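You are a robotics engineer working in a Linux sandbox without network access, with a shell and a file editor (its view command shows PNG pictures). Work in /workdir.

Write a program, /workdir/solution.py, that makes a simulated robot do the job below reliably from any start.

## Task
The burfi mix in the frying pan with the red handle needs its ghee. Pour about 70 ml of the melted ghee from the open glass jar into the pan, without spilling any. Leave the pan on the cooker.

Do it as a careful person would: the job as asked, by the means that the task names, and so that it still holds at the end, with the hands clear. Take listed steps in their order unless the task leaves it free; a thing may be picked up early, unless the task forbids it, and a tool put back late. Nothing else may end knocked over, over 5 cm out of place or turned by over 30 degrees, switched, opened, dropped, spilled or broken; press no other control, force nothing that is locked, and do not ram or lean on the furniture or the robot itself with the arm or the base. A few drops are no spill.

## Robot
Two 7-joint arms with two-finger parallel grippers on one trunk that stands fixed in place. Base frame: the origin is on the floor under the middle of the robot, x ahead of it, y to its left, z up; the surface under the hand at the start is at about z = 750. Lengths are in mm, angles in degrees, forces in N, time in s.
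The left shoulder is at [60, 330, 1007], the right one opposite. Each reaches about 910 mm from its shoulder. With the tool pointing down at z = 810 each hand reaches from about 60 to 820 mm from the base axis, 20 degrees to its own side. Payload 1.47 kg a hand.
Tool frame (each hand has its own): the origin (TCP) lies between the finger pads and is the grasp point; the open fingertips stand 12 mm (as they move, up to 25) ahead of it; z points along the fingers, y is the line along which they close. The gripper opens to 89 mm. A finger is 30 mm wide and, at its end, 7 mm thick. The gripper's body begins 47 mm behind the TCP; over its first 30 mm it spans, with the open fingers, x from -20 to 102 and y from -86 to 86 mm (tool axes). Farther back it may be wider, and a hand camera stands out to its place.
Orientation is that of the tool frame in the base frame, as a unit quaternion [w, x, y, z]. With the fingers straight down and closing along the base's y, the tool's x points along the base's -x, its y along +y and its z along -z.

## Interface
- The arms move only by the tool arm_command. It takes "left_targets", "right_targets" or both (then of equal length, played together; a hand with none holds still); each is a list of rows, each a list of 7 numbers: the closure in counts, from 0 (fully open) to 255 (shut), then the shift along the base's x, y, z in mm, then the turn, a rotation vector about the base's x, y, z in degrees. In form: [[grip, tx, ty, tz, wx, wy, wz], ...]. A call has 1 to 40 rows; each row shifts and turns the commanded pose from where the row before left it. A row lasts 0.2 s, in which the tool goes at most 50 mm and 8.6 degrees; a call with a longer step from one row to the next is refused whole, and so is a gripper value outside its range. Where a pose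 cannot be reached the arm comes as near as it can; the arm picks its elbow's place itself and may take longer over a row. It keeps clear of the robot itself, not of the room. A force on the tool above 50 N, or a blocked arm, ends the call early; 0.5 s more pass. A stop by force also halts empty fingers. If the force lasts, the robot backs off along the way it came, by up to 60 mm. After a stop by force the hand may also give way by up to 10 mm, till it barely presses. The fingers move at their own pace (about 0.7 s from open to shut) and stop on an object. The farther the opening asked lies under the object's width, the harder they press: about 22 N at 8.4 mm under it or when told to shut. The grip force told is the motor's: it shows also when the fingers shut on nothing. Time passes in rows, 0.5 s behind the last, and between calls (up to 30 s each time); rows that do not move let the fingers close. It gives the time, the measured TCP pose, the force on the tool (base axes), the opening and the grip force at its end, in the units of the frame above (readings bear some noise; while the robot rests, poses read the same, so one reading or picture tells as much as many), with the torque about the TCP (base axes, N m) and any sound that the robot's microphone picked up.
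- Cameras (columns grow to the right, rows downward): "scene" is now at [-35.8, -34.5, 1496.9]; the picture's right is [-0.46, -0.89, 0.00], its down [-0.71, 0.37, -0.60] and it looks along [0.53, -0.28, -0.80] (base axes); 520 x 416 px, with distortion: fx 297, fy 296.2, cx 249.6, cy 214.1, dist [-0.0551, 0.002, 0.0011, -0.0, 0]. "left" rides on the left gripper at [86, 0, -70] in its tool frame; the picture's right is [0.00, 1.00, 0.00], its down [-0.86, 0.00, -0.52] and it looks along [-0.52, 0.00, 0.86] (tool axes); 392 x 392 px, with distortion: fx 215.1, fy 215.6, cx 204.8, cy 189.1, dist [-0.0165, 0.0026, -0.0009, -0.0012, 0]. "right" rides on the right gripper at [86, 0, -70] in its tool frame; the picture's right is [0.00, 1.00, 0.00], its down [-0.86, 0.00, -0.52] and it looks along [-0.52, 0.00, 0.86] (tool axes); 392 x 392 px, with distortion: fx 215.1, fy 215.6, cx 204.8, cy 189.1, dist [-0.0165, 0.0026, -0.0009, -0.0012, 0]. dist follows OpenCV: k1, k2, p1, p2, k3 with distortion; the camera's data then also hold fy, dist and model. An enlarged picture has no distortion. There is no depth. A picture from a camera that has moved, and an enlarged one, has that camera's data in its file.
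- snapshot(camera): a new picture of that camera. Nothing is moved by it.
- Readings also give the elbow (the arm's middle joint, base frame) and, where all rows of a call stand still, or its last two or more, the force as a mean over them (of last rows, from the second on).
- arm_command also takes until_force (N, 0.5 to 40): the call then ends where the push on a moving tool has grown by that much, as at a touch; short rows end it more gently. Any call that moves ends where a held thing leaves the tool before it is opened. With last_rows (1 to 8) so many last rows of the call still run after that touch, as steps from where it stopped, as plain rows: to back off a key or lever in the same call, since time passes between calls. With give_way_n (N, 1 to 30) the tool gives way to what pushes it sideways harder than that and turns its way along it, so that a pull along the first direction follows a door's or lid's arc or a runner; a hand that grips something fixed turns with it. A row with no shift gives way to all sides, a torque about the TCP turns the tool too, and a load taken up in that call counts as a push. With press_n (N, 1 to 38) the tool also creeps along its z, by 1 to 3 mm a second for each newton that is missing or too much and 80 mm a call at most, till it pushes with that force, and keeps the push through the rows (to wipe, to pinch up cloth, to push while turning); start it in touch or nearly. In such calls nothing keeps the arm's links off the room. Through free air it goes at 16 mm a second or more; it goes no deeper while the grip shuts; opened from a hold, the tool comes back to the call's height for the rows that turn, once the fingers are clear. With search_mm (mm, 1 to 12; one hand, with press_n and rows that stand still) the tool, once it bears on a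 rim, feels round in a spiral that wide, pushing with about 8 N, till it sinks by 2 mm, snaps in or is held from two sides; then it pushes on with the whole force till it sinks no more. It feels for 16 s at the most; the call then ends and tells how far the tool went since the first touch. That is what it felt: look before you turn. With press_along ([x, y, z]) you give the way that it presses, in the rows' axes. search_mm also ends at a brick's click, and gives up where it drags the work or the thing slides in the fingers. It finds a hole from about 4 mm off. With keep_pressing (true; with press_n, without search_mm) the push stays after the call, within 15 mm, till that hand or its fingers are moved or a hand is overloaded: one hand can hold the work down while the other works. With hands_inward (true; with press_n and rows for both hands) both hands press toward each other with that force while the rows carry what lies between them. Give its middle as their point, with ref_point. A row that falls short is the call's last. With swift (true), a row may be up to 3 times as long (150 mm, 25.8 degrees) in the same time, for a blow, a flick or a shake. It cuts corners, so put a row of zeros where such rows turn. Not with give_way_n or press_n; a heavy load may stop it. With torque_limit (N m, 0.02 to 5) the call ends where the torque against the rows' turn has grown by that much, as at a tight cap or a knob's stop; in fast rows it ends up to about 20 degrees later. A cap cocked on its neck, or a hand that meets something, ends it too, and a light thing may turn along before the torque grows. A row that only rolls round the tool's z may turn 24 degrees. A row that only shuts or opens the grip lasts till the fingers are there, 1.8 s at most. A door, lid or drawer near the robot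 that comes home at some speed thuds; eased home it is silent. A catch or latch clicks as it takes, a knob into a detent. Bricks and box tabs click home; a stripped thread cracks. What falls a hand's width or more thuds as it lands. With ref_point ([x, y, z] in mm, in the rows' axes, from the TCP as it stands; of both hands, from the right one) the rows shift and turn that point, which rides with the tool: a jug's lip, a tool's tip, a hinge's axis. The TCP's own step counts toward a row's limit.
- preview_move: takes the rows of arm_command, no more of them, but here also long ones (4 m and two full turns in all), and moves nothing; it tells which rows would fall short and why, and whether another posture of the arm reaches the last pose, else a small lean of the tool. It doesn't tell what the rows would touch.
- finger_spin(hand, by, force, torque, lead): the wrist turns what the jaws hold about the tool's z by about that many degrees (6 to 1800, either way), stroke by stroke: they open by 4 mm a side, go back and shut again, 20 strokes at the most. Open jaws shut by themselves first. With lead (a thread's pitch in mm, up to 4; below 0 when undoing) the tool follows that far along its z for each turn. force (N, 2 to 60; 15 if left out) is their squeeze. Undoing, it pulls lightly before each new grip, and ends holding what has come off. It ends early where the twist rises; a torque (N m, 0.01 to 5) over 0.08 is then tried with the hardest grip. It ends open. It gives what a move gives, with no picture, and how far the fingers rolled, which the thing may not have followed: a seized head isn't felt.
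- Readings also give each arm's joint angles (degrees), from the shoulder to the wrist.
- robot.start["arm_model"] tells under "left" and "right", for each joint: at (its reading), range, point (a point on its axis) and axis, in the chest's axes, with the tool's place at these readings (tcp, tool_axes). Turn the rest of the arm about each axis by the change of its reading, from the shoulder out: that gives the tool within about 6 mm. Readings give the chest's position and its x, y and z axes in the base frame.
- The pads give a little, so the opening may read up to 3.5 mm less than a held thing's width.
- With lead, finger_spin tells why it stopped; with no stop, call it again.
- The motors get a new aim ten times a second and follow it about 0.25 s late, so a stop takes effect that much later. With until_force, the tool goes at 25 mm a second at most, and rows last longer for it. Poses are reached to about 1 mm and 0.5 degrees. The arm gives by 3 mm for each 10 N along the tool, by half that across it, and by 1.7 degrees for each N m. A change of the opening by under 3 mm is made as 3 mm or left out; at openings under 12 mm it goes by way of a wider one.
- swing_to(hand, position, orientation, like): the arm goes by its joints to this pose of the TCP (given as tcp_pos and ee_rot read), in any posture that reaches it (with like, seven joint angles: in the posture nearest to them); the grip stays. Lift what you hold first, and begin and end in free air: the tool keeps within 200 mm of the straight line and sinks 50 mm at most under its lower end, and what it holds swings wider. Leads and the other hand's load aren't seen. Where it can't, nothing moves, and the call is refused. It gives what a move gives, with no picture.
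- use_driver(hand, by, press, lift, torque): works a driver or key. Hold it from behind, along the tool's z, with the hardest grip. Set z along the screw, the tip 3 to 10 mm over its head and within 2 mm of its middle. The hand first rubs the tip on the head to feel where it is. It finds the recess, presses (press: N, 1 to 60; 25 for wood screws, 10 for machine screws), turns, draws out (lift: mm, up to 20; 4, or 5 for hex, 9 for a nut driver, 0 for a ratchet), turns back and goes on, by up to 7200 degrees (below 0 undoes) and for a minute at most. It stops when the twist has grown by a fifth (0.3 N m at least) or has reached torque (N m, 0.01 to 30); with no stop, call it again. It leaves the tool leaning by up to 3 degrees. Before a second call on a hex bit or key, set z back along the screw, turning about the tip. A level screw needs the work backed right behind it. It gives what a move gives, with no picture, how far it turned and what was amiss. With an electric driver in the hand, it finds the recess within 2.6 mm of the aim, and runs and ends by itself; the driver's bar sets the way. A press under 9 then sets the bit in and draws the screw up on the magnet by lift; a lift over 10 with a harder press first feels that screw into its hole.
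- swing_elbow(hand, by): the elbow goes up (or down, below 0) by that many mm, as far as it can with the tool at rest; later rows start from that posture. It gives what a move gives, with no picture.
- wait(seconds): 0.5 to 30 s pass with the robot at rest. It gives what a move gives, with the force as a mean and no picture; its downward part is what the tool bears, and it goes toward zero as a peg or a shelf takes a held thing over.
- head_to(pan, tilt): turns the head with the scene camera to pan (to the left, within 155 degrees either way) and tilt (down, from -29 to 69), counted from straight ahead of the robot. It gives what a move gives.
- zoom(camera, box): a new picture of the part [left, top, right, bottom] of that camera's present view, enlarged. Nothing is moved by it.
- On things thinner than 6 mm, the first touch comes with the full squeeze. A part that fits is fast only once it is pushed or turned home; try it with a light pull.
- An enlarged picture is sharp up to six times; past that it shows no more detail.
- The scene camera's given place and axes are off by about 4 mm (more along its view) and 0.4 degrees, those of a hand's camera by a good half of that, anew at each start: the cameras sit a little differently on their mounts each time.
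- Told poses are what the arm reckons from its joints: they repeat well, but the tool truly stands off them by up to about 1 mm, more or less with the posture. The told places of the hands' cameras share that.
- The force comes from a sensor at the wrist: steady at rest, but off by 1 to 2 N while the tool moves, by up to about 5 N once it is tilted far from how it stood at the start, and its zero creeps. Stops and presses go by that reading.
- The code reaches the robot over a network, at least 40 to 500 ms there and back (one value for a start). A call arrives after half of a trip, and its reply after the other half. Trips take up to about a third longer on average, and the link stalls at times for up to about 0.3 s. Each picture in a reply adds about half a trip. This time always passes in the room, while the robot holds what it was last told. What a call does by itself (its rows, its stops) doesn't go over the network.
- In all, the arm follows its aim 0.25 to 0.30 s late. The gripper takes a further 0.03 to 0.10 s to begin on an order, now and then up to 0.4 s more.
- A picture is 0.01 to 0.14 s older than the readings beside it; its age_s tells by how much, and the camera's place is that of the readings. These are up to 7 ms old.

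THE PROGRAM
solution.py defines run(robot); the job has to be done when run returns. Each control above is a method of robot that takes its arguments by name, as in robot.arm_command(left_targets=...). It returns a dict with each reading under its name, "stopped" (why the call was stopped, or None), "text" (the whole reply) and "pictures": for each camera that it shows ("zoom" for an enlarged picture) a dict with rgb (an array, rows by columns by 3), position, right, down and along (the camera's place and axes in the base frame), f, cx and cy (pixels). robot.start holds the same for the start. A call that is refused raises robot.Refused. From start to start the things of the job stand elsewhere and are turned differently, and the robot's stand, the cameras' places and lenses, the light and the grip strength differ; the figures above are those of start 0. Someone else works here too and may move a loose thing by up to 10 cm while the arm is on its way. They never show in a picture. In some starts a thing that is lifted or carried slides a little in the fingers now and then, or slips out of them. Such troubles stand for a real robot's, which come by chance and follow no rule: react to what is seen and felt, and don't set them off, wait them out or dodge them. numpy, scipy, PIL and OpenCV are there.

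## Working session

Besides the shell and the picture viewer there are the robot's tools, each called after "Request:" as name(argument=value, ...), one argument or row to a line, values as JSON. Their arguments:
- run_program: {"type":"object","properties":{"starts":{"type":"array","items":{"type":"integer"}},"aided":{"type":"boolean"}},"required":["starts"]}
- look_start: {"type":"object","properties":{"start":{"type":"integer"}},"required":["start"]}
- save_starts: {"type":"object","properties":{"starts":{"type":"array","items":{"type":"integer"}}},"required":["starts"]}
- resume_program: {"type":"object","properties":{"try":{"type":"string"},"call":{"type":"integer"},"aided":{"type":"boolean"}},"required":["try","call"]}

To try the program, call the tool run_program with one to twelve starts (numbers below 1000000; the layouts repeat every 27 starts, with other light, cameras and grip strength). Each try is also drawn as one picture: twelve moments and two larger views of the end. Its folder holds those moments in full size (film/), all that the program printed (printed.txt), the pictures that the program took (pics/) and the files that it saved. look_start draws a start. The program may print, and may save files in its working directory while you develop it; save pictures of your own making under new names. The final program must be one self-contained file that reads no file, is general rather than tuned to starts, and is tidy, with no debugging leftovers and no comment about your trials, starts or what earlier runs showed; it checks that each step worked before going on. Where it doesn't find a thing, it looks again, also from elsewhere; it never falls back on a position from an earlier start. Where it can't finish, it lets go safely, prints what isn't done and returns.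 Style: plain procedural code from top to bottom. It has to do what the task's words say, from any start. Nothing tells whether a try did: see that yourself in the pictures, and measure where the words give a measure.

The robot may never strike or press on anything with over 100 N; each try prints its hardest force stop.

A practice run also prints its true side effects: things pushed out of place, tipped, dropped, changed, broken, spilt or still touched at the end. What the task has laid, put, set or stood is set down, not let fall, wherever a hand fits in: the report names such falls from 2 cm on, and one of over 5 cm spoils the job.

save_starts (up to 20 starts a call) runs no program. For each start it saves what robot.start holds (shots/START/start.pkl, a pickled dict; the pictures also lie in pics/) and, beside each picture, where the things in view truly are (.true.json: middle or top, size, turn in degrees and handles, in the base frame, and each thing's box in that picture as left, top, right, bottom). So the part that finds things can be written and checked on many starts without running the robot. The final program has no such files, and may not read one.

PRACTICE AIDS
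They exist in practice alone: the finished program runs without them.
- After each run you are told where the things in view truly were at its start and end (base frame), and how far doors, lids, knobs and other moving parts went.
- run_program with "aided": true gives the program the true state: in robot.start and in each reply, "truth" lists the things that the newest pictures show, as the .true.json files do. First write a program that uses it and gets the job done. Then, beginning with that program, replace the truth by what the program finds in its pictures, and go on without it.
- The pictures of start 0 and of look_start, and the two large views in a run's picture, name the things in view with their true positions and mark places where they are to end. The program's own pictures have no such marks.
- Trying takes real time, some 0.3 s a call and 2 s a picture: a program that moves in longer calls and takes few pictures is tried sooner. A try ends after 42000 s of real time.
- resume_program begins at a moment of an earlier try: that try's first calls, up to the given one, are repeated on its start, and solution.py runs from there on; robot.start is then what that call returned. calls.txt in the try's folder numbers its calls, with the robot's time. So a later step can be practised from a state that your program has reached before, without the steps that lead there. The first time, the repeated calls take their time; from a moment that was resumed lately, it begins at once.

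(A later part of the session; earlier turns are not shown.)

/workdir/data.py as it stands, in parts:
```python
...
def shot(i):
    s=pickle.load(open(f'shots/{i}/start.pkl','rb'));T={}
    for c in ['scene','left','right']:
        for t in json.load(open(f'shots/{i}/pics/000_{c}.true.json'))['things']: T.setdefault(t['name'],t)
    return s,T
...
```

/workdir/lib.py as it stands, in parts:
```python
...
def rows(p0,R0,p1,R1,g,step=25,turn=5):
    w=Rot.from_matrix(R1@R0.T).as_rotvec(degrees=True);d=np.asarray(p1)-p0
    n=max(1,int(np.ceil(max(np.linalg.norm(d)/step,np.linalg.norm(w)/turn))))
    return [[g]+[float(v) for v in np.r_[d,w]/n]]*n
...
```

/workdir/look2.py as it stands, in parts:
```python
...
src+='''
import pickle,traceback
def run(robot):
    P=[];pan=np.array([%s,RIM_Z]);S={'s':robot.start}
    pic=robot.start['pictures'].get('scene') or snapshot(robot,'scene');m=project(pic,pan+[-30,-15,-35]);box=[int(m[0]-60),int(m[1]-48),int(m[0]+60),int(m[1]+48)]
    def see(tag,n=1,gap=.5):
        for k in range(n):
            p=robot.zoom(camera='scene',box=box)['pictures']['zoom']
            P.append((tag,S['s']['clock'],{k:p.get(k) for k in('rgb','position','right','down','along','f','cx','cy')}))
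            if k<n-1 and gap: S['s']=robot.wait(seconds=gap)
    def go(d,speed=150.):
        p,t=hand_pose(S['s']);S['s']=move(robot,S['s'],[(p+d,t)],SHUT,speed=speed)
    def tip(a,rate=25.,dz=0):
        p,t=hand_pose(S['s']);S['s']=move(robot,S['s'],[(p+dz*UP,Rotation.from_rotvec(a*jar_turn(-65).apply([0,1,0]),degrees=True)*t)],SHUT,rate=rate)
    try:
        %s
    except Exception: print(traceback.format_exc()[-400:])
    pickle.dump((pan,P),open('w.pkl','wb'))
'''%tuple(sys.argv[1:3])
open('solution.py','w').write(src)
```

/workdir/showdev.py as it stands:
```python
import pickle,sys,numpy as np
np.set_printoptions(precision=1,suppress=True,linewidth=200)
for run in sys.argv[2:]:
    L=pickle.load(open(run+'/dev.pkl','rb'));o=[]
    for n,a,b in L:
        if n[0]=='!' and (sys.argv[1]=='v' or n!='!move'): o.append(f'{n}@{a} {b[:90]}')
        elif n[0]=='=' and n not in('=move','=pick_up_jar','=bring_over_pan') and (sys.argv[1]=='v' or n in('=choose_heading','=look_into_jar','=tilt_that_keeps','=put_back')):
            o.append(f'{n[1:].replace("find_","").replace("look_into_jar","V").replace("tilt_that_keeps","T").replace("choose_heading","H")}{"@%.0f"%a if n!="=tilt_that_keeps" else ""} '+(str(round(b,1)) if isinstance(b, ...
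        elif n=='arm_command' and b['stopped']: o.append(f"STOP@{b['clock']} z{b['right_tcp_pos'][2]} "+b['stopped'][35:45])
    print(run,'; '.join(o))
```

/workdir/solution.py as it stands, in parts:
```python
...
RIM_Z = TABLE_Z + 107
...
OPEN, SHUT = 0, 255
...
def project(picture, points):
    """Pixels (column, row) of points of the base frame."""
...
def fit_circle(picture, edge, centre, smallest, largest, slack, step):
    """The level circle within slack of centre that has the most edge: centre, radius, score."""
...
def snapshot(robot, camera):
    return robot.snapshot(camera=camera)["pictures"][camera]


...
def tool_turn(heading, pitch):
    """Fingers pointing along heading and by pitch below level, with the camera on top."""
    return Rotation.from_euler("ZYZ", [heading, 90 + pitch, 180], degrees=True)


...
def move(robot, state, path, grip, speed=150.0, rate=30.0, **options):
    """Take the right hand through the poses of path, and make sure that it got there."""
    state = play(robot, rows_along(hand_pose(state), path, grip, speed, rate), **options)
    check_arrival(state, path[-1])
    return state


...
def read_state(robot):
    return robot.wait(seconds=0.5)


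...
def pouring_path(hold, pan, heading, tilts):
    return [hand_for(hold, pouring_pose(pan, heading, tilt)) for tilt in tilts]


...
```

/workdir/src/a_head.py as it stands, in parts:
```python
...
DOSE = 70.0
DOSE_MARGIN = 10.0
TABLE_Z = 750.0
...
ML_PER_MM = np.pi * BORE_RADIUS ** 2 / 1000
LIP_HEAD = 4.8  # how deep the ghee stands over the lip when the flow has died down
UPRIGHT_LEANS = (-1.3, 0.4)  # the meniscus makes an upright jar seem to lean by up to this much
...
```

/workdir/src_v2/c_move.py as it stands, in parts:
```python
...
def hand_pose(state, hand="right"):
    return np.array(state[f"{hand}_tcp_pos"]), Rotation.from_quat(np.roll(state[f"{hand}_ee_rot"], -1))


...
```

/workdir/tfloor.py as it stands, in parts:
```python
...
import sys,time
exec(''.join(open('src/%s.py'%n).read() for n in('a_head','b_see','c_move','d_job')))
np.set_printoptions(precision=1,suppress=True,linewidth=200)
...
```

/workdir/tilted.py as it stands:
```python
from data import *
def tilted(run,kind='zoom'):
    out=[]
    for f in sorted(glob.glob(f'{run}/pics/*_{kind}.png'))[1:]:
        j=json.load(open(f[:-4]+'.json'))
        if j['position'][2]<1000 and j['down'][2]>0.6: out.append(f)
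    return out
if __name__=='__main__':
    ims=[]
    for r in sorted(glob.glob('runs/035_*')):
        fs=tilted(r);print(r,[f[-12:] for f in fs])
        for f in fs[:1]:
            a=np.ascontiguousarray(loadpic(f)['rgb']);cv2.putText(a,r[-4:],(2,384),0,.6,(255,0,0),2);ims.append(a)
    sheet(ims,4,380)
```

Request:
run_program(
  starts=[1016,17,1043,1033,1018,1011,1005,1023],
)

```text
start 1016: the program ran to its end; ended at 59 s after 42 calls; force stops 0; side effects: spilled 1 ml, and the words allow no drop; picture: runs/036_start1016/film.png
truly, at the start (base frame, mm): ghee jar middle [243.0, 121.0, 799.0], turned -127.0 degrees; frying pan middle [457.0, -119.0, 854.0], turned 82.0 degrees; minus key middle [314.0, 25.0, 811.0], slid to -0.0 (shut 0.0, open 0.0); plus key middle [314.0, 2.0, 811.0], slid to -0.0 (shut 0.0, open 0.0); heat key middle [315.0, -202.0, 811.0], slid to -0.0 (shut 0.0, open 0.0); power key middle [315.0, -225.0, 811.0], slid to -0.0 (shut 0.0, open 0.0); induction cooker middle [482.0, -100.0, 781.0], turned 90.0 degrees; ghee jar lid middle [270.0, 260.0, 757.0], turned 90.0 degrees; white plate middle [549.0, 205.0, 760.0], turned 90.0 degrees; ghee lump middle [462.0, -322.0, 763.0]; wooden paddle middle [382.0, 363.0, 755.0], turned 90.0 degrees
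truly, at the end (base frame, mm): ghee jar middle [242.0, 119.0, 799.0], turned -130.0 degrees; frying pan middle [460.0, -128.0, 854.0], turned 83.0 degrees; minus key middle [314.0, 25.0, 811.0], slid to -0.0 (shut 0.0, open 0.0); plus key middle [314.0, 2.0, 811.0], slid to -0.0 (shut 0.0, open 0.0); ghee jar lid middle [270.0, 260.0, 757.0], turned 90.0 degrees; mixer jar lid middle [278.0, 375.0, 769.0], turned 90.0 degrees; mixer grinder middle [333.0, 563.0, 816.0], turned -30.0 degrees; wooden paddle middle [382.0, 363.0, 755.0], turned 90.0 degrees; speed knob middle [284.0, 477.0, 800.0], turned to 0.0 degrees (shut 0.0, open 120.0); heat key middle [315.0, -202.0, 811.0], slid to -0.0 (shut 0.0, open 0.0); power key middle [315.0, -225.0, 811.0], slid to -0.0 (shut 0.0, open 0.0); induction cooker middle [482.0, -100.0, 781.0], turned 90.0 degrees; white plate middle [549.0, 205.0, 760.0], turned 90.0 degrees; burfi portion middle [467.0, 399.0, 771.0]; burfi portion middle [523.0, 458.0, 772.0]; wooden board middle [525.0, 425.0, 756.0], turned 93.0 degrees
truly, parts that move: minus key slides from 0 (shut) to 0 (open) mm: -0 at the start, -0 to -0 on the way, -0 at the end; plus key slides from 0 (shut) to 0 (open) mm: -0 at the start, -0 to -0 on the way, -0 at the end; heat key slides from 0 (shut) to 0 (open) mm: -0 at the start, -0 to -0 on the way, -0 at the end; power key slides from 0 (shut) to 0 (open) mm: -0 at the start, -0 to -0 on the way, -0 at the end; speed knob turns from 0 (shut) to 120 (open) degrees: 0 at the start, 0 to 0 on the way, 0 at the end
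Poured about 69 ml of ghee into the pan.

start 17: the program ran to its end; ended at 61 s after 42 calls; force stops 0; side effects: none; picture: runs/036_start17/film.png
truly, at the start (base frame, mm): ghee jar middle [243.0, 121.0, 799.0], turned -127.0 degrees; frying pan middle [457.0, -119.0, 854.0], turned 82.0 degrees; heat key middle [315.0, -202.0, 811.0], slid to -0.0 (shut 0.0, open 0.0); power key middle [315.0, -225.0, 811.0], slid to -0.0 (shut 0.0, open 0.0); plus key middle [314.0, 2.0, 811.0], slid to -0.0 (shut 0.0, open 0.0); minus key middle [314.0, 25.0, 811.0], slid to -0.0 (shut 0.0, open 0.0); induction cooker middle [482.0, -100.0, 781.0], turned 90.0 degrees; ghee lump middle [462.0, -322.0, 763.0]
truly, at the end (base frame, mm): ghee jar middle [245.0, 118.0, 799.0], turned -130.0 degrees; frying pan middle [460.0, -128.0, 854.0], turned 82.0 degrees; minus key middle [314.0, 25.0, 811.0], slid to -0.0 (shut 0.0, open 0.0); plus key middle [314.0, 2.0, 811.0], slid to -0.0 (shut 0.0, open 0.0); ghee jar lid middle [270.0, 260.0, 757.0], turned 90.0 degrees; mixer jar lid middle [278.0, 375.0, 769.0], turned 90.0 degrees; mixer grinder middle [333.0, 563.0, 816.0], turned -30.0 degrees; wooden paddle middle [382.0, 363.0, 755.0], turned 90.0 degrees; speed knob middle [284.0, 477.0, 800.0], turned to 0.0 degrees (shut 0.0, open 120.0); heat key middle [315.0, -202.0, 811.0], slid to -0.0 (shut 0.0, open 0.0); power key middle [315.0, -225.0, 811.0], slid to -0.0 (shut 0.0, open 0.0); induction cooker middle [482.0, -100.0, 781.0], turned 90.0 degrees; white plate middle [549.0, 205.0, 760.0], turned 90.0 degrees; burfi portion middle [467.0, 399.0, 771.0]; burfi portion middle [523.0, 458.0, 772.0]; wooden board middle [525.0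, 425.0, 756.0], turned 93.0 degrees
truly, parts that move: heat key slides from 0 (shut) to 0 (open) mm: -0 at the start, -0 to -0 on the way, -0 at the end; power key slides from 0 (shut) to 0 (open) mm: -0 at the start, -0 to -0 on the way, -0 at the end; plus key slides from 0 (shut) to 0 (open) mm: -0 at the start, -0 to -0 on the way, -0 at the end; minus key slides from 0 (shut) to 0 (open) mm: -0 at the start, -0 to -0 on the way, -0 at the end; speed knob turns from 0 (shut) to 120 (open) degrees: 0 at the start, 0 to 0 on the way, 0 at the end
Poured about 67 ml of ghee into the pan.

start 1043: the program ran to its end; ended at 69 s after 44 calls; force stops 0; side effects: none; picture: runs/036_start1043/film.png
truly, at the start (base frame, mm): ghee jar middle [243.0, 121.0, 799.0], turned -127.0 degrees; frying pan middle [457.0, -119.0, 854.0], turned 82.0 degrees; minus key middle [314.0, 25.0, 811.0], slid to -0.0 (shut 0.0, open 0.0); heat key middle [315.0, -202.0, 811.0], slid to -0.0 (shut 0.0, open 0.0); plus key middle [314.0, 2.0, 811.0], slid to -0.0 (shut 0.0, open 0.0); power key middle [315.0, -225.0, 811.0], slid to -0.0 (shut 0.0, open 0.0); induction cooker middle [482.0, -100.0, 781.0], turned 90.0 degrees; ghee jar lid middle [270.0, 260.0, 757.0], turned 90.0 degrees; white plate middle [549.0, 205.0, 760.0], turned 90.0 degrees; wooden paddle middle [382.0, 363.0, 755.0], turned 90.0 degrees
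truly, at the end (base frame, mm): ghee jar middle [245.0, 124.0, 799.0], turned -127.0 degrees; frying pan middle [460.0, -128.0, 854.0], turned 82.0 degrees; minus key middle [314.0, 25.0, 811.0], slid to -0.0 (shut 0.0, open 0.0); plus key middle [314.0, 2.0, 811.0], slid to -0.0 (shut 0.0, open 0.0); ghee jar lid middle [270.0, 260.0, 757.0], turned 90.0 degrees; mixer jar lid middle [278.0, 375.0, 769.0], turned 90.0 degrees; mixer grinder middle [333.0, 563.0, 816.0], turned -30.0 degrees; wooden paddle middle [382.0, 363.0, 755.0], turned 90.0 degrees; speed knob middle [284.0, 477.0, 800.0], turned to 0.0 degrees (shut 0.0, open 120.0); heat key middle [315.0, -202.0, 811.0], slid to -0.0 (shut 0.0, open 0.0); power key middle [315.0, -225.0, 811.0], slid to -0.0 (shut 0.0, open 0.0); induction cooker middle [482.0, -100.0, 781.0], turned 90.0 degrees; white plate middle [549.0, 205.0, 760.0], turned 90.0 degrees; burfi portion middle [467.0, 399.0, 771.0]; burfi portion middle [523.0, 458.0, 772.0]; wooden board middle [525.0, 425.0, 756.0], turned 93.0 degrees
truly, parts that move: minus key slides from 0 (shut) to 0 (open) mm: -0 at the start, -0 to -0 on the way, -0 at the end; heat key slides from 0 (shut) to 0 (open) mm: -0 at the start, -0 to -0 on the way, -0 at the end; plus key slides from 0 (shut) to 0 (open) mm: -0 at the start, -0 to -0 on the way, -0 at the end; power key slides from 0 (shut) to 0 (open) mm: -0 at the start, -0 to -0 on the way, -0 at the end; speed knob turns from 0 (shut) to 120 (open) degrees: 0 at the start, 0 to 0 on the way, 0 at the end
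Poured about 80 ml of ghee into the pan.

start 1033: the program ran to its end; ended at 72 s after 44 calls; force stops 0; side effects: none; picture: runs/036_start1033/film.png
truly, at the start (base frame, mm): ghee jar middle [257.0, 103.0, 799.0], turned 169.0 degrees; frying pan middle [521.0, -142.0, 854.0], turned 142.0 degrees; minus key middle [315.0, -25.0, 811.0], slid to -0.0 (shut 0.0, open 0.0); plus key middle [315.0, -48.0, 811.0], slid to -0.0 (shut 0.0, open 0.0); heat key middle [315.0, -252.0, 811.0], slid to -0.0 (shut 0.0, open 0.0); power key middle [315.0, -275.0, 811.0], slid to -0.0 (shut 0.0, open 0.0); ghee jar lid middle [270.0, 210.0, 757.0], turned 90.0 degrees; white plate middle [549.0, 155.0, 760.0], turned 90.0 degrees; induction cooker middle [482.0, -150.0, 781.0], turned 90.0 degrees; wooden paddle middle [382.0, 313.0, 755.0], turned 90.0 degrees; mixer jar lid middle [278.0, 325.0, 769.0], turned 90.0 degrees; burfi portion middle [467.0, 349.0, 771.0]
truly, at the end (base frame, mm): ghee jar middle [260.0, 106.0, 799.0], turned 166.0 degrees; frying pan middle [521.0, -142.0, 854.0], turned 142.0 degrees; ghee jar lid middle [270.0, 210.0, 757.0], turned 90.0 degrees; minus key middle [315.0, -25.0, 811.0], slid to -0.0 (shut 0.0, open 0.0); plus key middle [315.0, -48.0, 811.0], slid to -0.0 (shut 0.0, open 0.0); mixer jar lid middle [278.0, 325.0, 769.0], turned 90.0 degrees; wooden paddle middle [382.0, 313.0, 755.0], turned 90.0 degrees; mixer grinder middle [334.0, 513.0, 816.0], turned -30.0 degrees; speed knob middle [284.0, 427.0, 800.0], turned to 0.0 degrees (shut 0.0, open 120.0); white plate middle [549.0, 155.0, 760.0], turned 90.0 degrees; burfi portion middle [467.0, 349.0, 771.0]; induction cooker middle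 [482.0, -150.0, 781.0], turned 90.0 degrees; burfi portion middle [523.0, 408.0, 772.0]
truly, parts that move: minus key slides from 0 (shut) to 0 (open) mm: -0 at the start, -0 to -0 on the way, -0 at the end; plus key slides from 0 (shut) to 0 (open) mm: -0 at the start, -0 to -0 on the way, -0 at the end; heat key slides from 0 (shut) to 0 (open) mm: -0 at the start, -0 to -0 on the way, -0 at the end; power key slides from 0 (shut) to 0 (open) mm: -0 at the start, -0 to -0 on the way, -0 at the end; speed knob turns from 0 (shut) to 120 (open) degrees: 0 at the start, 0 to 0 on the way, 0 at the end
Poured about 64 ml of ghee into the pan.

start 1018: the program ran to its end; ended at 70 s after 42 calls; force stops 0; side effects: none; picture: runs/036_start1018/film.png
truly, at the start (base frame, mm): ghee jar middle [367.0, 164.0, 799.0], turned 148.0 degrees; frying pan middle [576.0, -98.0, 854.0], turned 24.0 degrees; heat key middle [414.0, -202.0, 811.0], slid to -0.0 (shut 0.0, open 0.0); power key middle [414.0, -225.0, 811.0], slid to -0.0 (shut 0.0, open 0.0); plus key middle [414.0, 2.0, 811.0], slid to -0.0 (shut 0.0, open 0.0); minus key middle [414.0, 25.0, 811.0], slid to -0.0 (shut 0.0, open 0.0); ghee jar lid middle [370.0, 260.0, 757.0], turned 90.0 degrees; mixer jar lid middle [378.0, 375.0, 769.0], turned 90.0 degrees; wooden paddle middle [482.0, 362.0, 755.0], turned 90.0 degrees; induction cooker middle [582.0, -100.0, 781.0], turned 90.0 degrees; speed knob middle [384.0, 477.0, 800.0], turned to 0.0 degrees (shut 0.0, open 120.0); burfi portion middle [568.0, 399.0, 771.0]; white plate middle [649.0, 205.0, 760.0], turned 90.0 degrees; ghee lump middle [562.0, -322.0, 763.0]; checked towel middle [405.0, -392.0, 754.0], its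 own corners [[462.0, -498.0, 751.0], [459.0, -274.0, 751.0], [340.0, -290.0, 763.0], [344.0, -509.0, 757.0]], 34% lying open; mixer grinder middle [434.0, 563.0, 816.0], turned -30.0 degrees
truly, at the end (base frame, mm): ghee jar middle [388.0, 164.0, 799.0], turned 160.0 degrees; frying pan middle [576.0, -98.0, 854.0], turned 24.0 degrees; ghee jar lid middle [370.0, 260.0, 757.0], turned 90.0 degrees; minus key middle [415.0, 25.0, 811.0], slid to -0.0 (shut 0.0, open 0.0); plus key middle [415.0, 2.0, 811.0], slid to -0.0 (shut 0.0, open 0.0); mixer jar lid middle [378.0, 375.0, 769.0], turned 90.0 degrees; wooden paddle middle [482.0, 362.0, 755.0], turned 90.0 degrees; speed knob middle [384.0, 477.0, 800.0], turned to 0.0 degrees (shut 0.0, open 120.0); mixer grinder middle [434.0, 563.0, 816.0], turned -30.0 degrees; burfi portion middle [568.0, 399.0, 771.0]; white plate middle [649.0, 205.0, 760.0], turned 90.0 degrees; induction cooker middle [582.0, -100.0, 781.0], turned 90.0 degrees; wooden board middle [625.0, 425.0, 756.0], turned 93.0 degrees; burfi portion middle [623.0, 457.0, 772.0]
truly, parts that move: heat key slides from 0 (shut) to 0 (open) mm: -0 at the start, -0 to -0 on the way, -0 at the end; power key slides from 0 (shut) to 0 (open) mm: -0 at the start, -0 to -0 on the way, -0 at the end; plus key slides from 0 (shut) to 0 (open) mm: -0 at the start, -0 to -0 on the way, -0 at the end; minus key slides from 0 (shut) to 0 (open) mm: -0 at the start, -0 to -0 on the way, -0 at the end; speed knob turns from 0 (shut) to 120 (open) degrees: 0 at the start, 0 to 0 on the way, 0 at the end
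Poured about 74 ml of ghee into the pan.

start 1011: the program ran to its end; ended at 64 s after 42 calls; force stops 0; side effects: none; picture: runs/036_start1011/film.png
truly, at the start (base frame, mm): ghee jar middle [436.0, 84.0, 799.0], turned -95.0 degrees; frying pan middle [588.0, -164.0, 854.0], turned 43.0 degrees; minus key middle [414.0, -25.0, 811.0], slid to -0.0 (shut 0.0, open 0.0); ghee jar lid middle [370.0, 210.0, 757.0], turned 90.0 degrees; plus key middle [414.0, -48.0, 811.0], slid to -0.0 (shut 0.0, open 0.0); mixer jar lid middle [378.0, 325.0, 769.0], turned 90.0 degrees; wooden paddle middle [482.0, 312.0, 755.0], turned 90.0 degrees; heat key middle [414.0, -252.0, 811.0], slid to -0.0 (shut 0.0, open 0.0); power key middle [414.0, -275.0, 811.0], slid to -0.0 (shut 0.0, open 0.0); speed knob middle [384.0, 427.0, 800.0], turned to 0.0 degrees (shut 0.0, open 120.0); burfi portion middle [568.0, 349.0, 771.0]; white plate middle [649.0, 155.0, 760.0], turned 90.0 degrees
truly, at the end (base frame, mm): ghee jar middle [439.0, 83.0, 799.0], turned -105.0 degrees; frying pan middle [588.0, -164.0, 854.0], turned 43.0 degrees; ghee jar lid middle [370.0, 210.0, 757.0], turned 90.0 degrees; minus key middle [415.0, -25.0, 811.0], slid to -0.0 (shut 0.0, open 0.0); plus key middle [415.0, -48.0, 811.0], slid to -0.0 (shut 0.0, open 0.0); wooden paddle middle [482.0, 312.0, 755.0], turned 90.0 degrees; mixer jar lid middle [378.0, 325.0, 769.0], turned 90.0 degrees; white plate middle [649.0, 155.0, 760.0], turned 90.0 degrees; burfi portion middle [568.0, 349.0, 771.0]; speed knob middle [384.0, 427.0, 800.0], turned to 0.0 degrees (shut 0.0, open 120.0); mixer grinder middle [434.0, 513.0, 816.0], turned -30.0 degrees; wooden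 board middle [625.0, 375.0, 756.0], turned 93.0 degrees; induction cooker middle [582.0, -150.0, 781.0], turned 90.0 degrees; burfi portion middle [623.0, 407.0, 772.0]; burfi portion middle [678.0, 358.0, 771.0]; heat key middle [415.0, -252.0, 811.0], slid to -0.0 (shut 0.0, open 0.0)
truly, parts that move: minus key slides from 0 (shut) to 0 (open) mm: -0 at the start, -0 to -0 on the way, -0 at the end; plus key slides from 0 (shut) to 0 (open) mm: -0 at the start, -0 to -0 on the way, -0 at the end; heat key slides from 0 (shut) to 0 (open) mm: -0 at the start, -0 to -0 on the way, -0 at the end; power key slides from 0 (shut) to 0 (open) mm: -0 at the start, -0 to -0 on the way, -0 at the end; speed knob turns from 0 (shut) to 120 (open) degrees: 0 at the start, 0 to 0 on the way, 0 at the end
Poured about 77 ml of ghee into the pan.

start 1005: the program ran to its end; ended at 70 s after 42 calls; force stops 0; side effects: none; picture: runs/036_start1005/film.png
truly, at the start (base frame, mm): ghee jar middle [368.0, 133.0, 799.0], turned 14.0 degrees; frying pan middle [573.0, -140.0, 854.0], turned 12.0 degrees; minus key middle [414.0, 25.0, 811.0], slid to -0.0 (shut 0.0, open 0.0); plus key middle [414.0, 2.0, 811.0], slid to -0.0 (shut 0.0, open 0.0); heat key middle [415.0, -202.0, 811.0], slid to -0.0 (shut 0.0, open 0.0); power key middle [415.0, -225.0, 811.0], slid to -0.0 (shut 0.0, open 0.0); ghee jar lid middle [370.0, 260.0, 757.0], turned 90.0 degrees
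truly, at the end (base frame, mm): ghee jar middle [378.0, 133.0, 799.0], turned 25.0 degrees; frying pan middle [573.0, -140.0, 854.0], turned 12.0 degrees; minus key middle [414.0, 25.0, 811.0], slid to -0.0 (shut 0.0, open 0.0); ghee jar lid middle [370.0, 260.0, 757.0], turned 90.0 degrees; plus key middle [414.0, 2.0, 811.0], slid to -0.0 (shut 0.0, open 0.0); mixer jar lid middle [378.0, 375.0, 769.0], turned 90.0 degrees; wooden paddle middle [482.0, 363.0, 755.0], turned 90.0 degrees; speed knob middle [384.0, 477.0, 800.0], turned to 0.0 degrees (shut 0.0, open 120.0); mixer grinder middle [433.0, 563.0, 816.0], turned -30.0 degrees; white plate middle [649.0, 205.0, 760.0], turned 90.0 degrees; burfi portion middle [567.0, 399.0, 771.0]; induction cooker middle [582.0, -100.0, 781.0], turned 90.0 degrees; wooden board middle [625.0, 425.0, 756.0], turned 93.0 degrees
truly, parts that move: minus key slides from 0 (shut) to 0 (open) mm: -0 at the start, -0 to -0 on the way, -0 at the end; plus key slides from 0 (shut) to 0 (open) mm: -0 at the start, -0 to -0 on the way, -0 at the end; heat key slides from 0 (shut) to 0 (open) mm: -0 at the start, -0 to -0 on the way, -0 at the end; power key slides from 0 (shut) to 0 (open) mm: -0 at the start, -0 to -0 on the way, -0 at the end; speed knob turns from 0 (shut) to 120 (open) degrees: 0 at the start, 0 to 0 on the way, 0 at the end
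Poured about 75 ml of ghee into the pan.

start 1023: the program ran to its end; ended at 62 s after 42 calls; force stops 0; side effects: none; picture: runs/036_start1023/film.png
truly, at the start (base frame, mm): ghee jar middle [312.0, 28.0, 799.0], turned 136.0 degrees; frying pan middle [581.0, -236.0, 854.0], turned -163.0 degrees; heat key middle [365.0, -302.0, 811.0], slid to -0.0 (shut 0.0, open 0.0); power key middle [365.0, -325.0, 811.0], slid to -0.0 (shut 0.0, open 0.0); minus key middle [365.0, -75.0, 811.0], slid to -0.0 (shut 0.0, open 0.0); plus key middle [365.0, -98.0, 811.0], slid to -0.0 (shut 0.0, open 0.0); ghee jar lid middle [320.0, 160.0, 757.0], turned 90.0 degrees; induction cooker middle [532.0, -200.0, 781.0], turned 90.0 degrees; wooden paddle middle [432.0, 263.0, 755.0], turned 90.0 degrees; mixer jar lid middle [328.0, 275.0, 769.0], turned 90.0 degrees; ghee lump middle [512.0, -422.0, 763.0]; white plate middle [599.0, 105.0, 760.0], turned 90.0 degrees; checked towel middle [355.0, -492.0, 754.0], its own corners [[412.0, -598.0, 751.0], [410.0, -374.0, 751.0], [291.0, -390.0, 763.0], [294.0, -609.0, 757.0]], 34% lying open; speed knob middle [334.0, 377.0, 800.0], turned to 0.0 degrees (shut 0.0, open 120.0); burfi portion middle [517.0, 299.0, 771.0]; flowered plate middle [537.0, -441.0, 760.0], turned 90.0 degrees
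truly, at the end (base frame, mm): ghee jar middle [312.0, 24.0, 799.0], turned 135.0 degrees; frying pan middle [581.0, -236.0, 854.0], turned -163.0 degrees; minus key middle [365.0, -75.0, 811.0], slid to -0.0 (shut 0.0, open 0.0); plus key middle [365.0, -98.0, 811.0], slid to -0.0 (shut 0.0, open 0.0); ghee jar lid middle [320.0, 160.0, 757.0], turned 90.0 degrees; mixer jar lid middle [328.0, 275.0, 769.0], turned 90.0 degrees; wooden paddle middle [432.0, 263.0, 755.0], turned 90.0 degrees; mixer grinder middle [384.0, 463.0, 816.0], turned -30.0 degrees; speed knob middle [334.0, 377.0, 800.0], turned to 0.0 degrees (shut 0.0, open 120.0); induction cooker middle [532.0, -200.0, 781.0], turned 90.0 degrees; white plate middle [599.0, 105.0, 760.0], turned 90.0 degrees; burfi portion middle [517.0, 299.0, 771.0]
truly, parts that move: heat key slides from 0 (shut) to 0 (open) mm: -0 at the start, -0 to -0 on the way, -0 at the end; power key slides from 0 (shut) to 0 (open) mm: -0 at the start, -0 to -0 on the way, -0 at the end; minus key slides from 0 (shut) to 0 (open) mm: -0 at the start, -0 to -0 on the way, -0 at the end; plus key slides from 0 (shut) to 0 (open) mm: -0 at the start, -0 to -0 on the way, -0 at the end; speed knob turns from 0 (shut) to 120 (open) degrees: 0 at the start, 0 to 0 on the way, 0 at the end
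Poured about 73 ml of ghee into the pan.
```

```bash
cd /workdir && python3 showdev.py s runs/036_*; sed -n 26,33p runs/036_start1016/calls.txt; cat > step.py <<'E'
import sys
src=''.join(open('src/%s.py'%n).read() for n in('a_head','b_see','c_move','d_job'))
src+='''
import pickle,traceback
def run(robot):
    np.set_printoptions(precision=1,suppress=True)
    P=[];pan=np.array([456,-169.5,RIM_Z]);S={'s':read_state(robot)};heading=-65
    c,s=np.cos(np.radians(31)),np.sin(np.radians(31))
    hold=dict(ring=np.array([27.8*c+4.4*s,0.6,4.4*c-27.8*s]),turn=tool_turn(0,31).inv())
    pic=snapshot(robot,'scene');m=project(pic,pan+[-30,25,0]);box=[int(m[0]-80),int(m[1]-64),int(m[0]+80),int(m[1]+64)]
    def see(tag):
        p=robot.zoom(camera='scene',box=box)['pictures']['zoom'];s=S['s']
        c,r,q=fit_circle(p,rim_edge,np.array([461,-168,857.]),128,133,12,0.5)
        print(tag,s['clock'],c[:2],round(q,2),s['right_contact_force'],s['right_wrist_torque'],s['right_elbow'],s.get('sound',''))
        P.append((str(tag),s['clock'],{k:p.get(k) for k in('rgb','position','right','down','along','f','cx','cy')}))
    def go(tilts,**k):
        S['s']=move(robot,S['s'],pouring_path(hold,pan,heading,tilts),SHUT,**k)
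    try:
        %s
    except Exception: print(traceback.format_exc()[-400:])
    pickle.dump((pan,P),open('w.pkl','wb'))
'''%sys.argv[1].replace('\\n','\n        ')
open('solution.py','w').write(src)
E
python3 step.py "see(0)\nfor t in (20,30,38,44,50,56,62,62,62,56,50,44,38,20): go([t]);see(t)"
```

```text
runs/036_start1005 H@11 -20; V@36 93.2; V@38 93.9; V@41 94.0; T 76.2; T 94.2; V@54 18.2; STOP@62.7 z813.6  force on ; put_back@69 None
runs/036_start1011 H@10 -60; V@33 118.6; V@35 120.2; V@38 119.7; T 71.2; T 85.8; V@49 42.2; STOP@57.3 z807.9  force on ; put_back@63 None
runs/036_start1016 H@9 5; V@31 112.2; V@33 112.9; V@34 112.7; T 72.5; T 87.5; V@45 43.5; STOP@53.5 z808.8  force on ; put_back@59 None
runs/036_start1018 H@10 -5; V@35 90.1; V@37 90.3; V@40 88.0; T 77.1; T 96.4; V@53 15.6; STOP@62.7 z816.5 force on t; put_back@69 None
runs/036_start1023 H@10 -10; V@32 121.5; V@34 122.1; V@36 122.0; T 70.7; T 85.3; V@47 49.0; STOP@55.7 z806.6  force on ; put_back@61 None
runs/036_start1033 H@11 0; V@38 96.0; V@41 99.3; V@43 95.7; T 75.6; T 92.6; V@55 33.1; STOP@64.9 z808.4  force on ; put_back@71 None
runs/036_start1043 H@10 0; V@36 112.3; V@38 111.6; V@41 111.3; T 72.7; T 87.7; V@52 31.8; STOP@62.0 z806.0  force on ; put_back@68 None
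runs/036_start17 H@10 5; V@32 112.1; V@34 114.4; V@35 114.7; T 72.3; T 87.2; V@46 46.3; STOP@55.1 z813.5  force on ; put_back@60 None
26 34.3 s arm_command
27 34.5 s snapshot
28 34.6 s zoom
29 34.9 s snapshot
30 43.6 s arm_command
31 44.9 s arm_command
32 45.0 s snapshot
33 45.2 s zoom
```

Request:
resume_program(
  try="036_start1016",
  call=29,
)

```text
start 1016: the program ran to its end; ended at 53 s after 31 calls; force stops 0; side effects: none; picture: runs/037_start1016/film.png
truly, at the start (base frame, mm): ghee jar middle [243.0, 121.0, 799.0], turned -127.0 degrees; frying pan middle [457.0, -119.0, 854.0], turned 82.0 degrees; minus key middle [314.0, 25.0, 811.0], slid to -0.0 (shut 0.0, open 0.0); plus key middle [314.0, 2.0, 811.0], slid to -0.0 (shut 0.0, open 0.0); heat key middle [315.0, -202.0, 811.0], slid to -0.0 (shut 0.0, open 0.0); power key middle [315.0, -225.0, 811.0], slid to -0.0 (shut 0.0, open 0.0); induction cooker middle [482.0, -100.0, 781.0], turned 90.0 degrees; ghee jar lid middle [270.0, 260.0, 757.0], turned 90.0 degrees; white plate middle [549.0, 205.0, 760.0], turned 90.0 degrees; ghee lump middle [462.0, -322.0, 763.0]; wooden paddle middle [382.0, 363.0, 755.0], turned 90.0 degrees
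truly, at the end (base frame, mm): ghee jar middle [420.0, -90.0, 999.0], turned 162.0 degrees; frying pan middle [460.0, -128.0, 854.0], turned 82.0 degrees; induction cooker middle [482.0, -100.0, 781.0], turned 90.0 degrees; plus key middle [314.0, 2.0, 811.0], slid to -0.0 (shut 0.0, open 0.0); heat key middle [315.0, -202.0, 811.0], slid to -0.0 (shut 0.0, open 0.0); minus key middle [314.0, 25.0, 811.0], slid to -0.0 (shut 0.0, open 0.0); power key middle [315.0, -225.0, 811.0], slid to -0.0 (shut 0.0, open 0.0); ghee lump middle [462.0, -322.0, 763.0]; mixer grinder middle [333.0, 563.0, 816.0], turned -30.0 degrees; polythene sheet middle [523.0, -317.0, 764.0], its own corners [[585.0, -359.0, 770.0], [513.0, -244.0, 777.0], [515.0, -257.0, 778.0], [568.0, -359.0, 796.0]], 44% lying open; speed knob middle [284.0, 477.0, 800.0], turned to 0.0 degrees (shut 0.0, open 120.0); flowered plate middle [487.0, -341.0, 760.0], turned 90.0 degrees; white plate middle [549.0, 205.0, 760.0], turned 90.0 degrees; checked towel middle [305.0, -392.0, 754.0], its own corners [[362.0, -498.0, 751.0], [360.0, -274.0, 751.0], [241.0, -290.0, 763.0], [244.0, -509.0, 757.0]], 34% lying open; mixer jar lid middle [278.0, 375.0, 769.0], turned 90.0 degrees; burfi portion middle [467.0, 399.0, 771.0]
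truly, parts that move: minus key slides from 0 (shut) to 0 (open) mm: -0 at the start, -0 to -0 on the way, -0 at the end; plus key slides from 0 (shut) to 0 (open) mm: -0 at the start, -0 to -0 on the way, -0 at the end; heat key slides from 0 (shut) to 0 (open) mm: -0 at the start, -0 to -0 on the way, -0 at the end; power key slides from 0 (shut) to 0 (open) mm: -0 at the start, -0 to -0 on the way, -0 at the end; speed knob turns from 0 (shut) to 120 (open) degrees: 0 at the start, 0 to 0 on the way, 0 at the end
0 36.1 [ 458.1 -165.6] 0.45 [-0.3, 0.1, -2.8] [-0.02, -0.03, 0.04] [94.8, -214.9, 1279.0] 
20 37.9 [ 460.2 -165.9] 0.59 [-0.2, 0.1, -3.0] [-0.07, -0.03, 0.02] [95.1, -275.0, 1297.9] 
30 39.1 [ 460.8 -165.9] 0.6 [0.0, -0.3, -2.9] [-0.01, -0.01, 0.01] [93.8, -296.9, 1300.9] 
38 40.4 [ 460.2 -165.9] 0.59 [0.0, 0.4, -3.0] [-0.09, -0.01, -0.01] [93.1, -316.1, 1301.9] 
44 41.5 [ 460.2 -165.9] 0.58 [-0.2, 0.4, -2.9] [-0.1, -0.02, 0.0] [92.1, -330.1, 1303.0] 
50 42.5 [ 460.2 -165.9] 0.59 [0.2, 0.1, -2.8] [-0.04, 0.02, 0.0] [93.1, -336.1, 1303.0] 
56 43.7 [ 462.9 -165.6] 0.49 [-0.2, 0.0, -3.1] [-0.03, -0.03, 0.0] [95.1, -338.1, 1302.9] 
62 44.7 [ 462.2 -167.6] 0.49 [0.2, -0.1, -2.8] [-0.03, 0.02, 0.0] [95.0, -343.0, 1302.0] 
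62 45.8 [ 460.5 -168.7] 0.54 [0.3, -0.2, -2.9] [-0.01, 0.04, 0.0] [95.1, -341.2, 1302.0] 
62 46.9 [ 462.9 -169.7] 0.49 [0.2, -0.1, -3.0] [-0.01, 0.02, 0.01] [93.9, -345.0, 1302.0] 
56 47.9 [ 461.4 -170.7] 0.54 [0.0, -0.1, -2.8] [-0.02, 0.0, 0.0] [94.2, -337.0, 1303.1] 
50 49.2 [ 461.9 -173.1] 0.58 [-0.1, 0.1, -3.0] [-0.06, -0.02, 0.0] [92.1, -335.1, 1303.1] 
44 50.2 [ 463.6 -173.2] 0.57 [0.1, 0.3, -3.2] [-0.08, 0.01, 0.0] [92.1, -327.1, 1303.1] 
38 51.3 [ 462.6 -174.2] 0.59 [0.2, -0.2, -3.2] [-0.03, -0.01, 0.0] [92.8, -315.1, 1303.0] 
20 52.7 [ 463.1 -175.2] 0.58 [-0.3, -0.3, -3.0] [-0.01, -0.04, 0.03] [94.8, -276.0, 1297.9]
```

```bash
cd /workdir && cat > dose.py <<'E'
from tfloor import *
import sys
for pat in sys.argv[1:]:
  for r in sorted(glob.glob(f'runs/{pat}_*')):
    L=pickle.load(open(r+'/dev.pkl','rb'));rows=[];T=[]
    for n,a,b in L:
        if isinstance(b,dict) and 'right_tcp_pos' in b: st=b
        if n=='=find_held_ring': ring=b
        if n=='=tilt_that_keeps': T.append(b)
        if n=='=find_surface' and b is not None:
            p,t=hand_pose(st);j=t*tool_turn(0,31).inv();d=j.inv().apply(ring-b);q=j.inv().apply(ring-p)
            last=[np.degrees(np.arctan2(d[0],d[2])),q[0],q[2]]
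        if n=='=look_into_jar' and b is not None: rows.append([b,*last,len(T)])
    R=np.array(rows)
    if not len(R): continue
    A,B=R[R[:,4]==0],R[R[:,4]==2]
    if not len(B): continue
    print(r[5:],'full',A[:,0],'lean in hand',A[:,1],'->%.1f'%B[0,1],'shift',(B[0]-A[-1])[2:4],'T %.1f dose %.1f'%(T[1],A[:,0].mean()-B[0,0]))
E
python3 dose.py 036 035 032
```

```text
036_start1005 full [93.2 93.9 94. ] lean in hand [-0.6 -0.9 -0.8] ->-4.5 shift [ 0.3 -1.4] T 94.2 dose 75.5
036_start1011 full [118.6 120.2 119.7] lean in hand [-1.2 -0.7 -1. ] ->0.5 shift [ 1.4 -0.9] T 85.8 dose 77.3
036_start1016 full [112.2 112.9 112.7] lean in hand [-1.4 -1.3 -1.5] ->-1.3 shift [-0.2 -0.5] T 87.5 dose 69.1
036_start1018 full [90.1 90.3 88. ] lean in hand [ 0.1  0.1 -0.2] ->-0.2 shift [ 3.8 -0.6] T 96.4 dose 73.9
036_start1023 full [121.5 122.1 122. ] lean in hand [-1.6 -1.4 -1.4] ->-0.3 shift [-0.1 -0. ] T 85.3 dose 72.9
036_start1033 full [96.  99.3 95.7] lean in hand [-1.2 -0.9 -1.2] ->-3.9 shift [-0.6 -1.1] T 92.6 dose 63.8
036_start1043 full [112.3 111.6 111.3] lean in hand [-1.  -1.3 -1.2] ->1.1 shift [ 0.7 -0.2] T 87.7 dose 80.0
036_start17 full [112.1 114.4 114.7] lean in hand [-3.  -3.1 -3.2] ->-2.7 shift [ 0.3 -0.3] T 87.2 dose 67.5
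035_start1016 full [111.4 112.1 111.7] lean in hand [-2.2 -2.3 -2.4] ->-2.1 shift [-0.4  0.1] T 86.0 dose 67.7
035_start1021 full [108.8 110.9 107.2] lean in hand [-0.8 -0.1 -1.2] ->0.0 shift [-0.5 -0.7] T 86.7 dose 68.5
035_start1022 full [118.9 118.5 119.1] lean in hand [-1.1 -1.3 -1.2] ->-1.0 shift [-0.1 -1. ] T 84.2 dose 75.2
035_start1024 full [106.  109.4 106.2] lean in hand [-1.3 -0.6 -1.4] ->0.6 shift [-0.9 -1. ] T 87.1 dose 78.4
035_start1025 full [96.2 96.6 94.3] lean in hand [-2.4 -2.5 -5.2] ->-8.3 shift [-0.6 -0.1] T 90.3 dose 66.5
035_start1026 full [114.7 114.8 114.3] lean in hand [-1.5 -1.1 -1.8] ->-0.7 shift [ 0.3 -0.4] T 85.3 dose 68.5
035_start1027 full [103.  103.9 104.4] lean in hand [-0.7 -0.7 -0.4] ->-0.8 shift [-1.2 -1.8] T 88.0 dose 69.2
035_start1028 full [102.7 101.6 103.3] lean in hand [-0.4 -0.4 -0.4] ->-0.5 shift [-0.  -0.8] T 88.3 dose 71.3
035_start1029 full [112.4 110.6 111.9] lean in hand [-0.5 -0.7 -0.6] ->-3.0 shift [ 0.1 -1.3] T 86.0 dose 74.7
035_start1030 full [122.4 122.7 122.8] lean in hand [-1.2 -1.1 -1.1] ->-5.6 shift [-1.7 -4.4] T 83.4 dose 55.9
035_start1032 full [112.4 112.7 112.8] lean in hand [-0.9 -1.  -1. ] ->-0.4 shift [-0.4 -0.6] T 85.7 dose 74.0
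032_start1005 full [94.  94.  94.6] lean in hand [-0.7 -0.8 -0.9] ->-0.8 shift [ 2.3 -0.9] T 91.0 dose 70.9
032_start1011 full [120.1 119.2 119.9] lean in hand [-0.9 -0.9 -1. ] ->-3.4 shift [ 2.2 -1. ] T 84.0 dose 64.8
032_start1016 full [113.2 112.2 112.6] lean in hand [-1.  -1.4 -1.3] ->-3.5 shift [ 1.2 -1.6] T 85.7 dose 57.0
032_start1017 full [102.9 102.2 103.9] lean in hand [-1.1 -1.3 -0.7] ->-0.5 shift [-0.1 -0.7] T 88.2 dose 72.6
032_start1018 full [86.  87.4 85.7] lean in hand [-1.1 -0.8 -1.1] ->0.1 shift [-0.3 -0. ] T 95.0 dose 71.0
032_start1019 full [123.5 123.4 123.1] lean in hand [-1.  -1.1 -1.3] ->-0.3 shift [ 2.2 -0.5] T 83.2 dose 70.5
032_start1020 full [93.7 92.8 95. ] lean in hand [-3.1 -5.4 -5.7] ->-4.7 shift [-0.4  0.1] T 91.2 dose 71.1
032_start1023 full [121.6 122.5 122.7] lean in hand [-1.1 -1.  -0.7] ->0.3 shift [-0.4 -0.4] T 83.4 dose 69.2
```

```bash
cd /workdir && grep -h "^CASES=" runs/01[0-9]*/solution.py | sort -u | grep CAL | cut -c1-400; for r in runs/036_*; do python3 - $r <<'E'
import sys,pickle
L=pickle.load(open(sys.argv[1]+'/dev.pkl','rb'));t=0
for n,a,b in L:
    if n=='arm_command':
        if len(a.get('right_targets',[]))==40: print(sys.argv[1][-5:],round(b['clock']-t,1),end='; ')
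        t=b['clock']
E
done; echo; python3 - <<'E'
from data import *
for i in (23,11,14): s,T=shot(i);print(i,T['frying pan']['centre'],T['frying pan']['handles'],T['ghee jar']['centre'],T.get('induction cooker',{}).get('centre'))
E
```

```text
CASES={(357, -295, 1118, 386, 63, 1152, 2970): {'CAL': (440, 60)}, (338, -198, 1131, 370, 129, 1100, 2476): {'CAL': (440, 80)}, (342, -191, 1174, 371, 127, 1125, 2935): {'SHORT': 25}, (353, -171, 1168, 366, 139, 1148, 2406): {'HOLD_TIME': 15}}
t1005 10.8; t1011 10.3; t1016 9.3; t1018 11.2; t1023 9.9; t1033 10.4; t1043 10.2; art17 9.7; 
23 [509.0, -150.0, 854.0] [[403.0, -272.0, 882.0]] [413.0, 207.0, 799.0] [532.0, -100.0, 781.0]
11 [433.0, -76.0, 854.0] [[574.0, 3.0, 882.0]] [253.0, 164.0, 799.0] [482.0, -100.0, 781.0]
14 [552.0, -131.0, 854.0] [[409.0, -57.0, 882.0]] [360.0, 164.0, 799.0] [482.0, -150.0, 781.0]
```

```bash
cd /workdir && sed -i 's/^LIP_HEAD = 4.8/LIP_HEAD = 4.5/; s/^DOSE_MARGIN = 10.0/DOSE_MARGIN = 9.0/' src/a_head.py && python3 exp.py "23:CAL=(420,110)" "11:CAL=(380,150)" "14:CAL=(400,90)" "3:SHORT=14" "9:SHORT=14" "22:SHORT=12" "25:SHORT=16" "16:SHORT=14"
```

```text
(no output)
```

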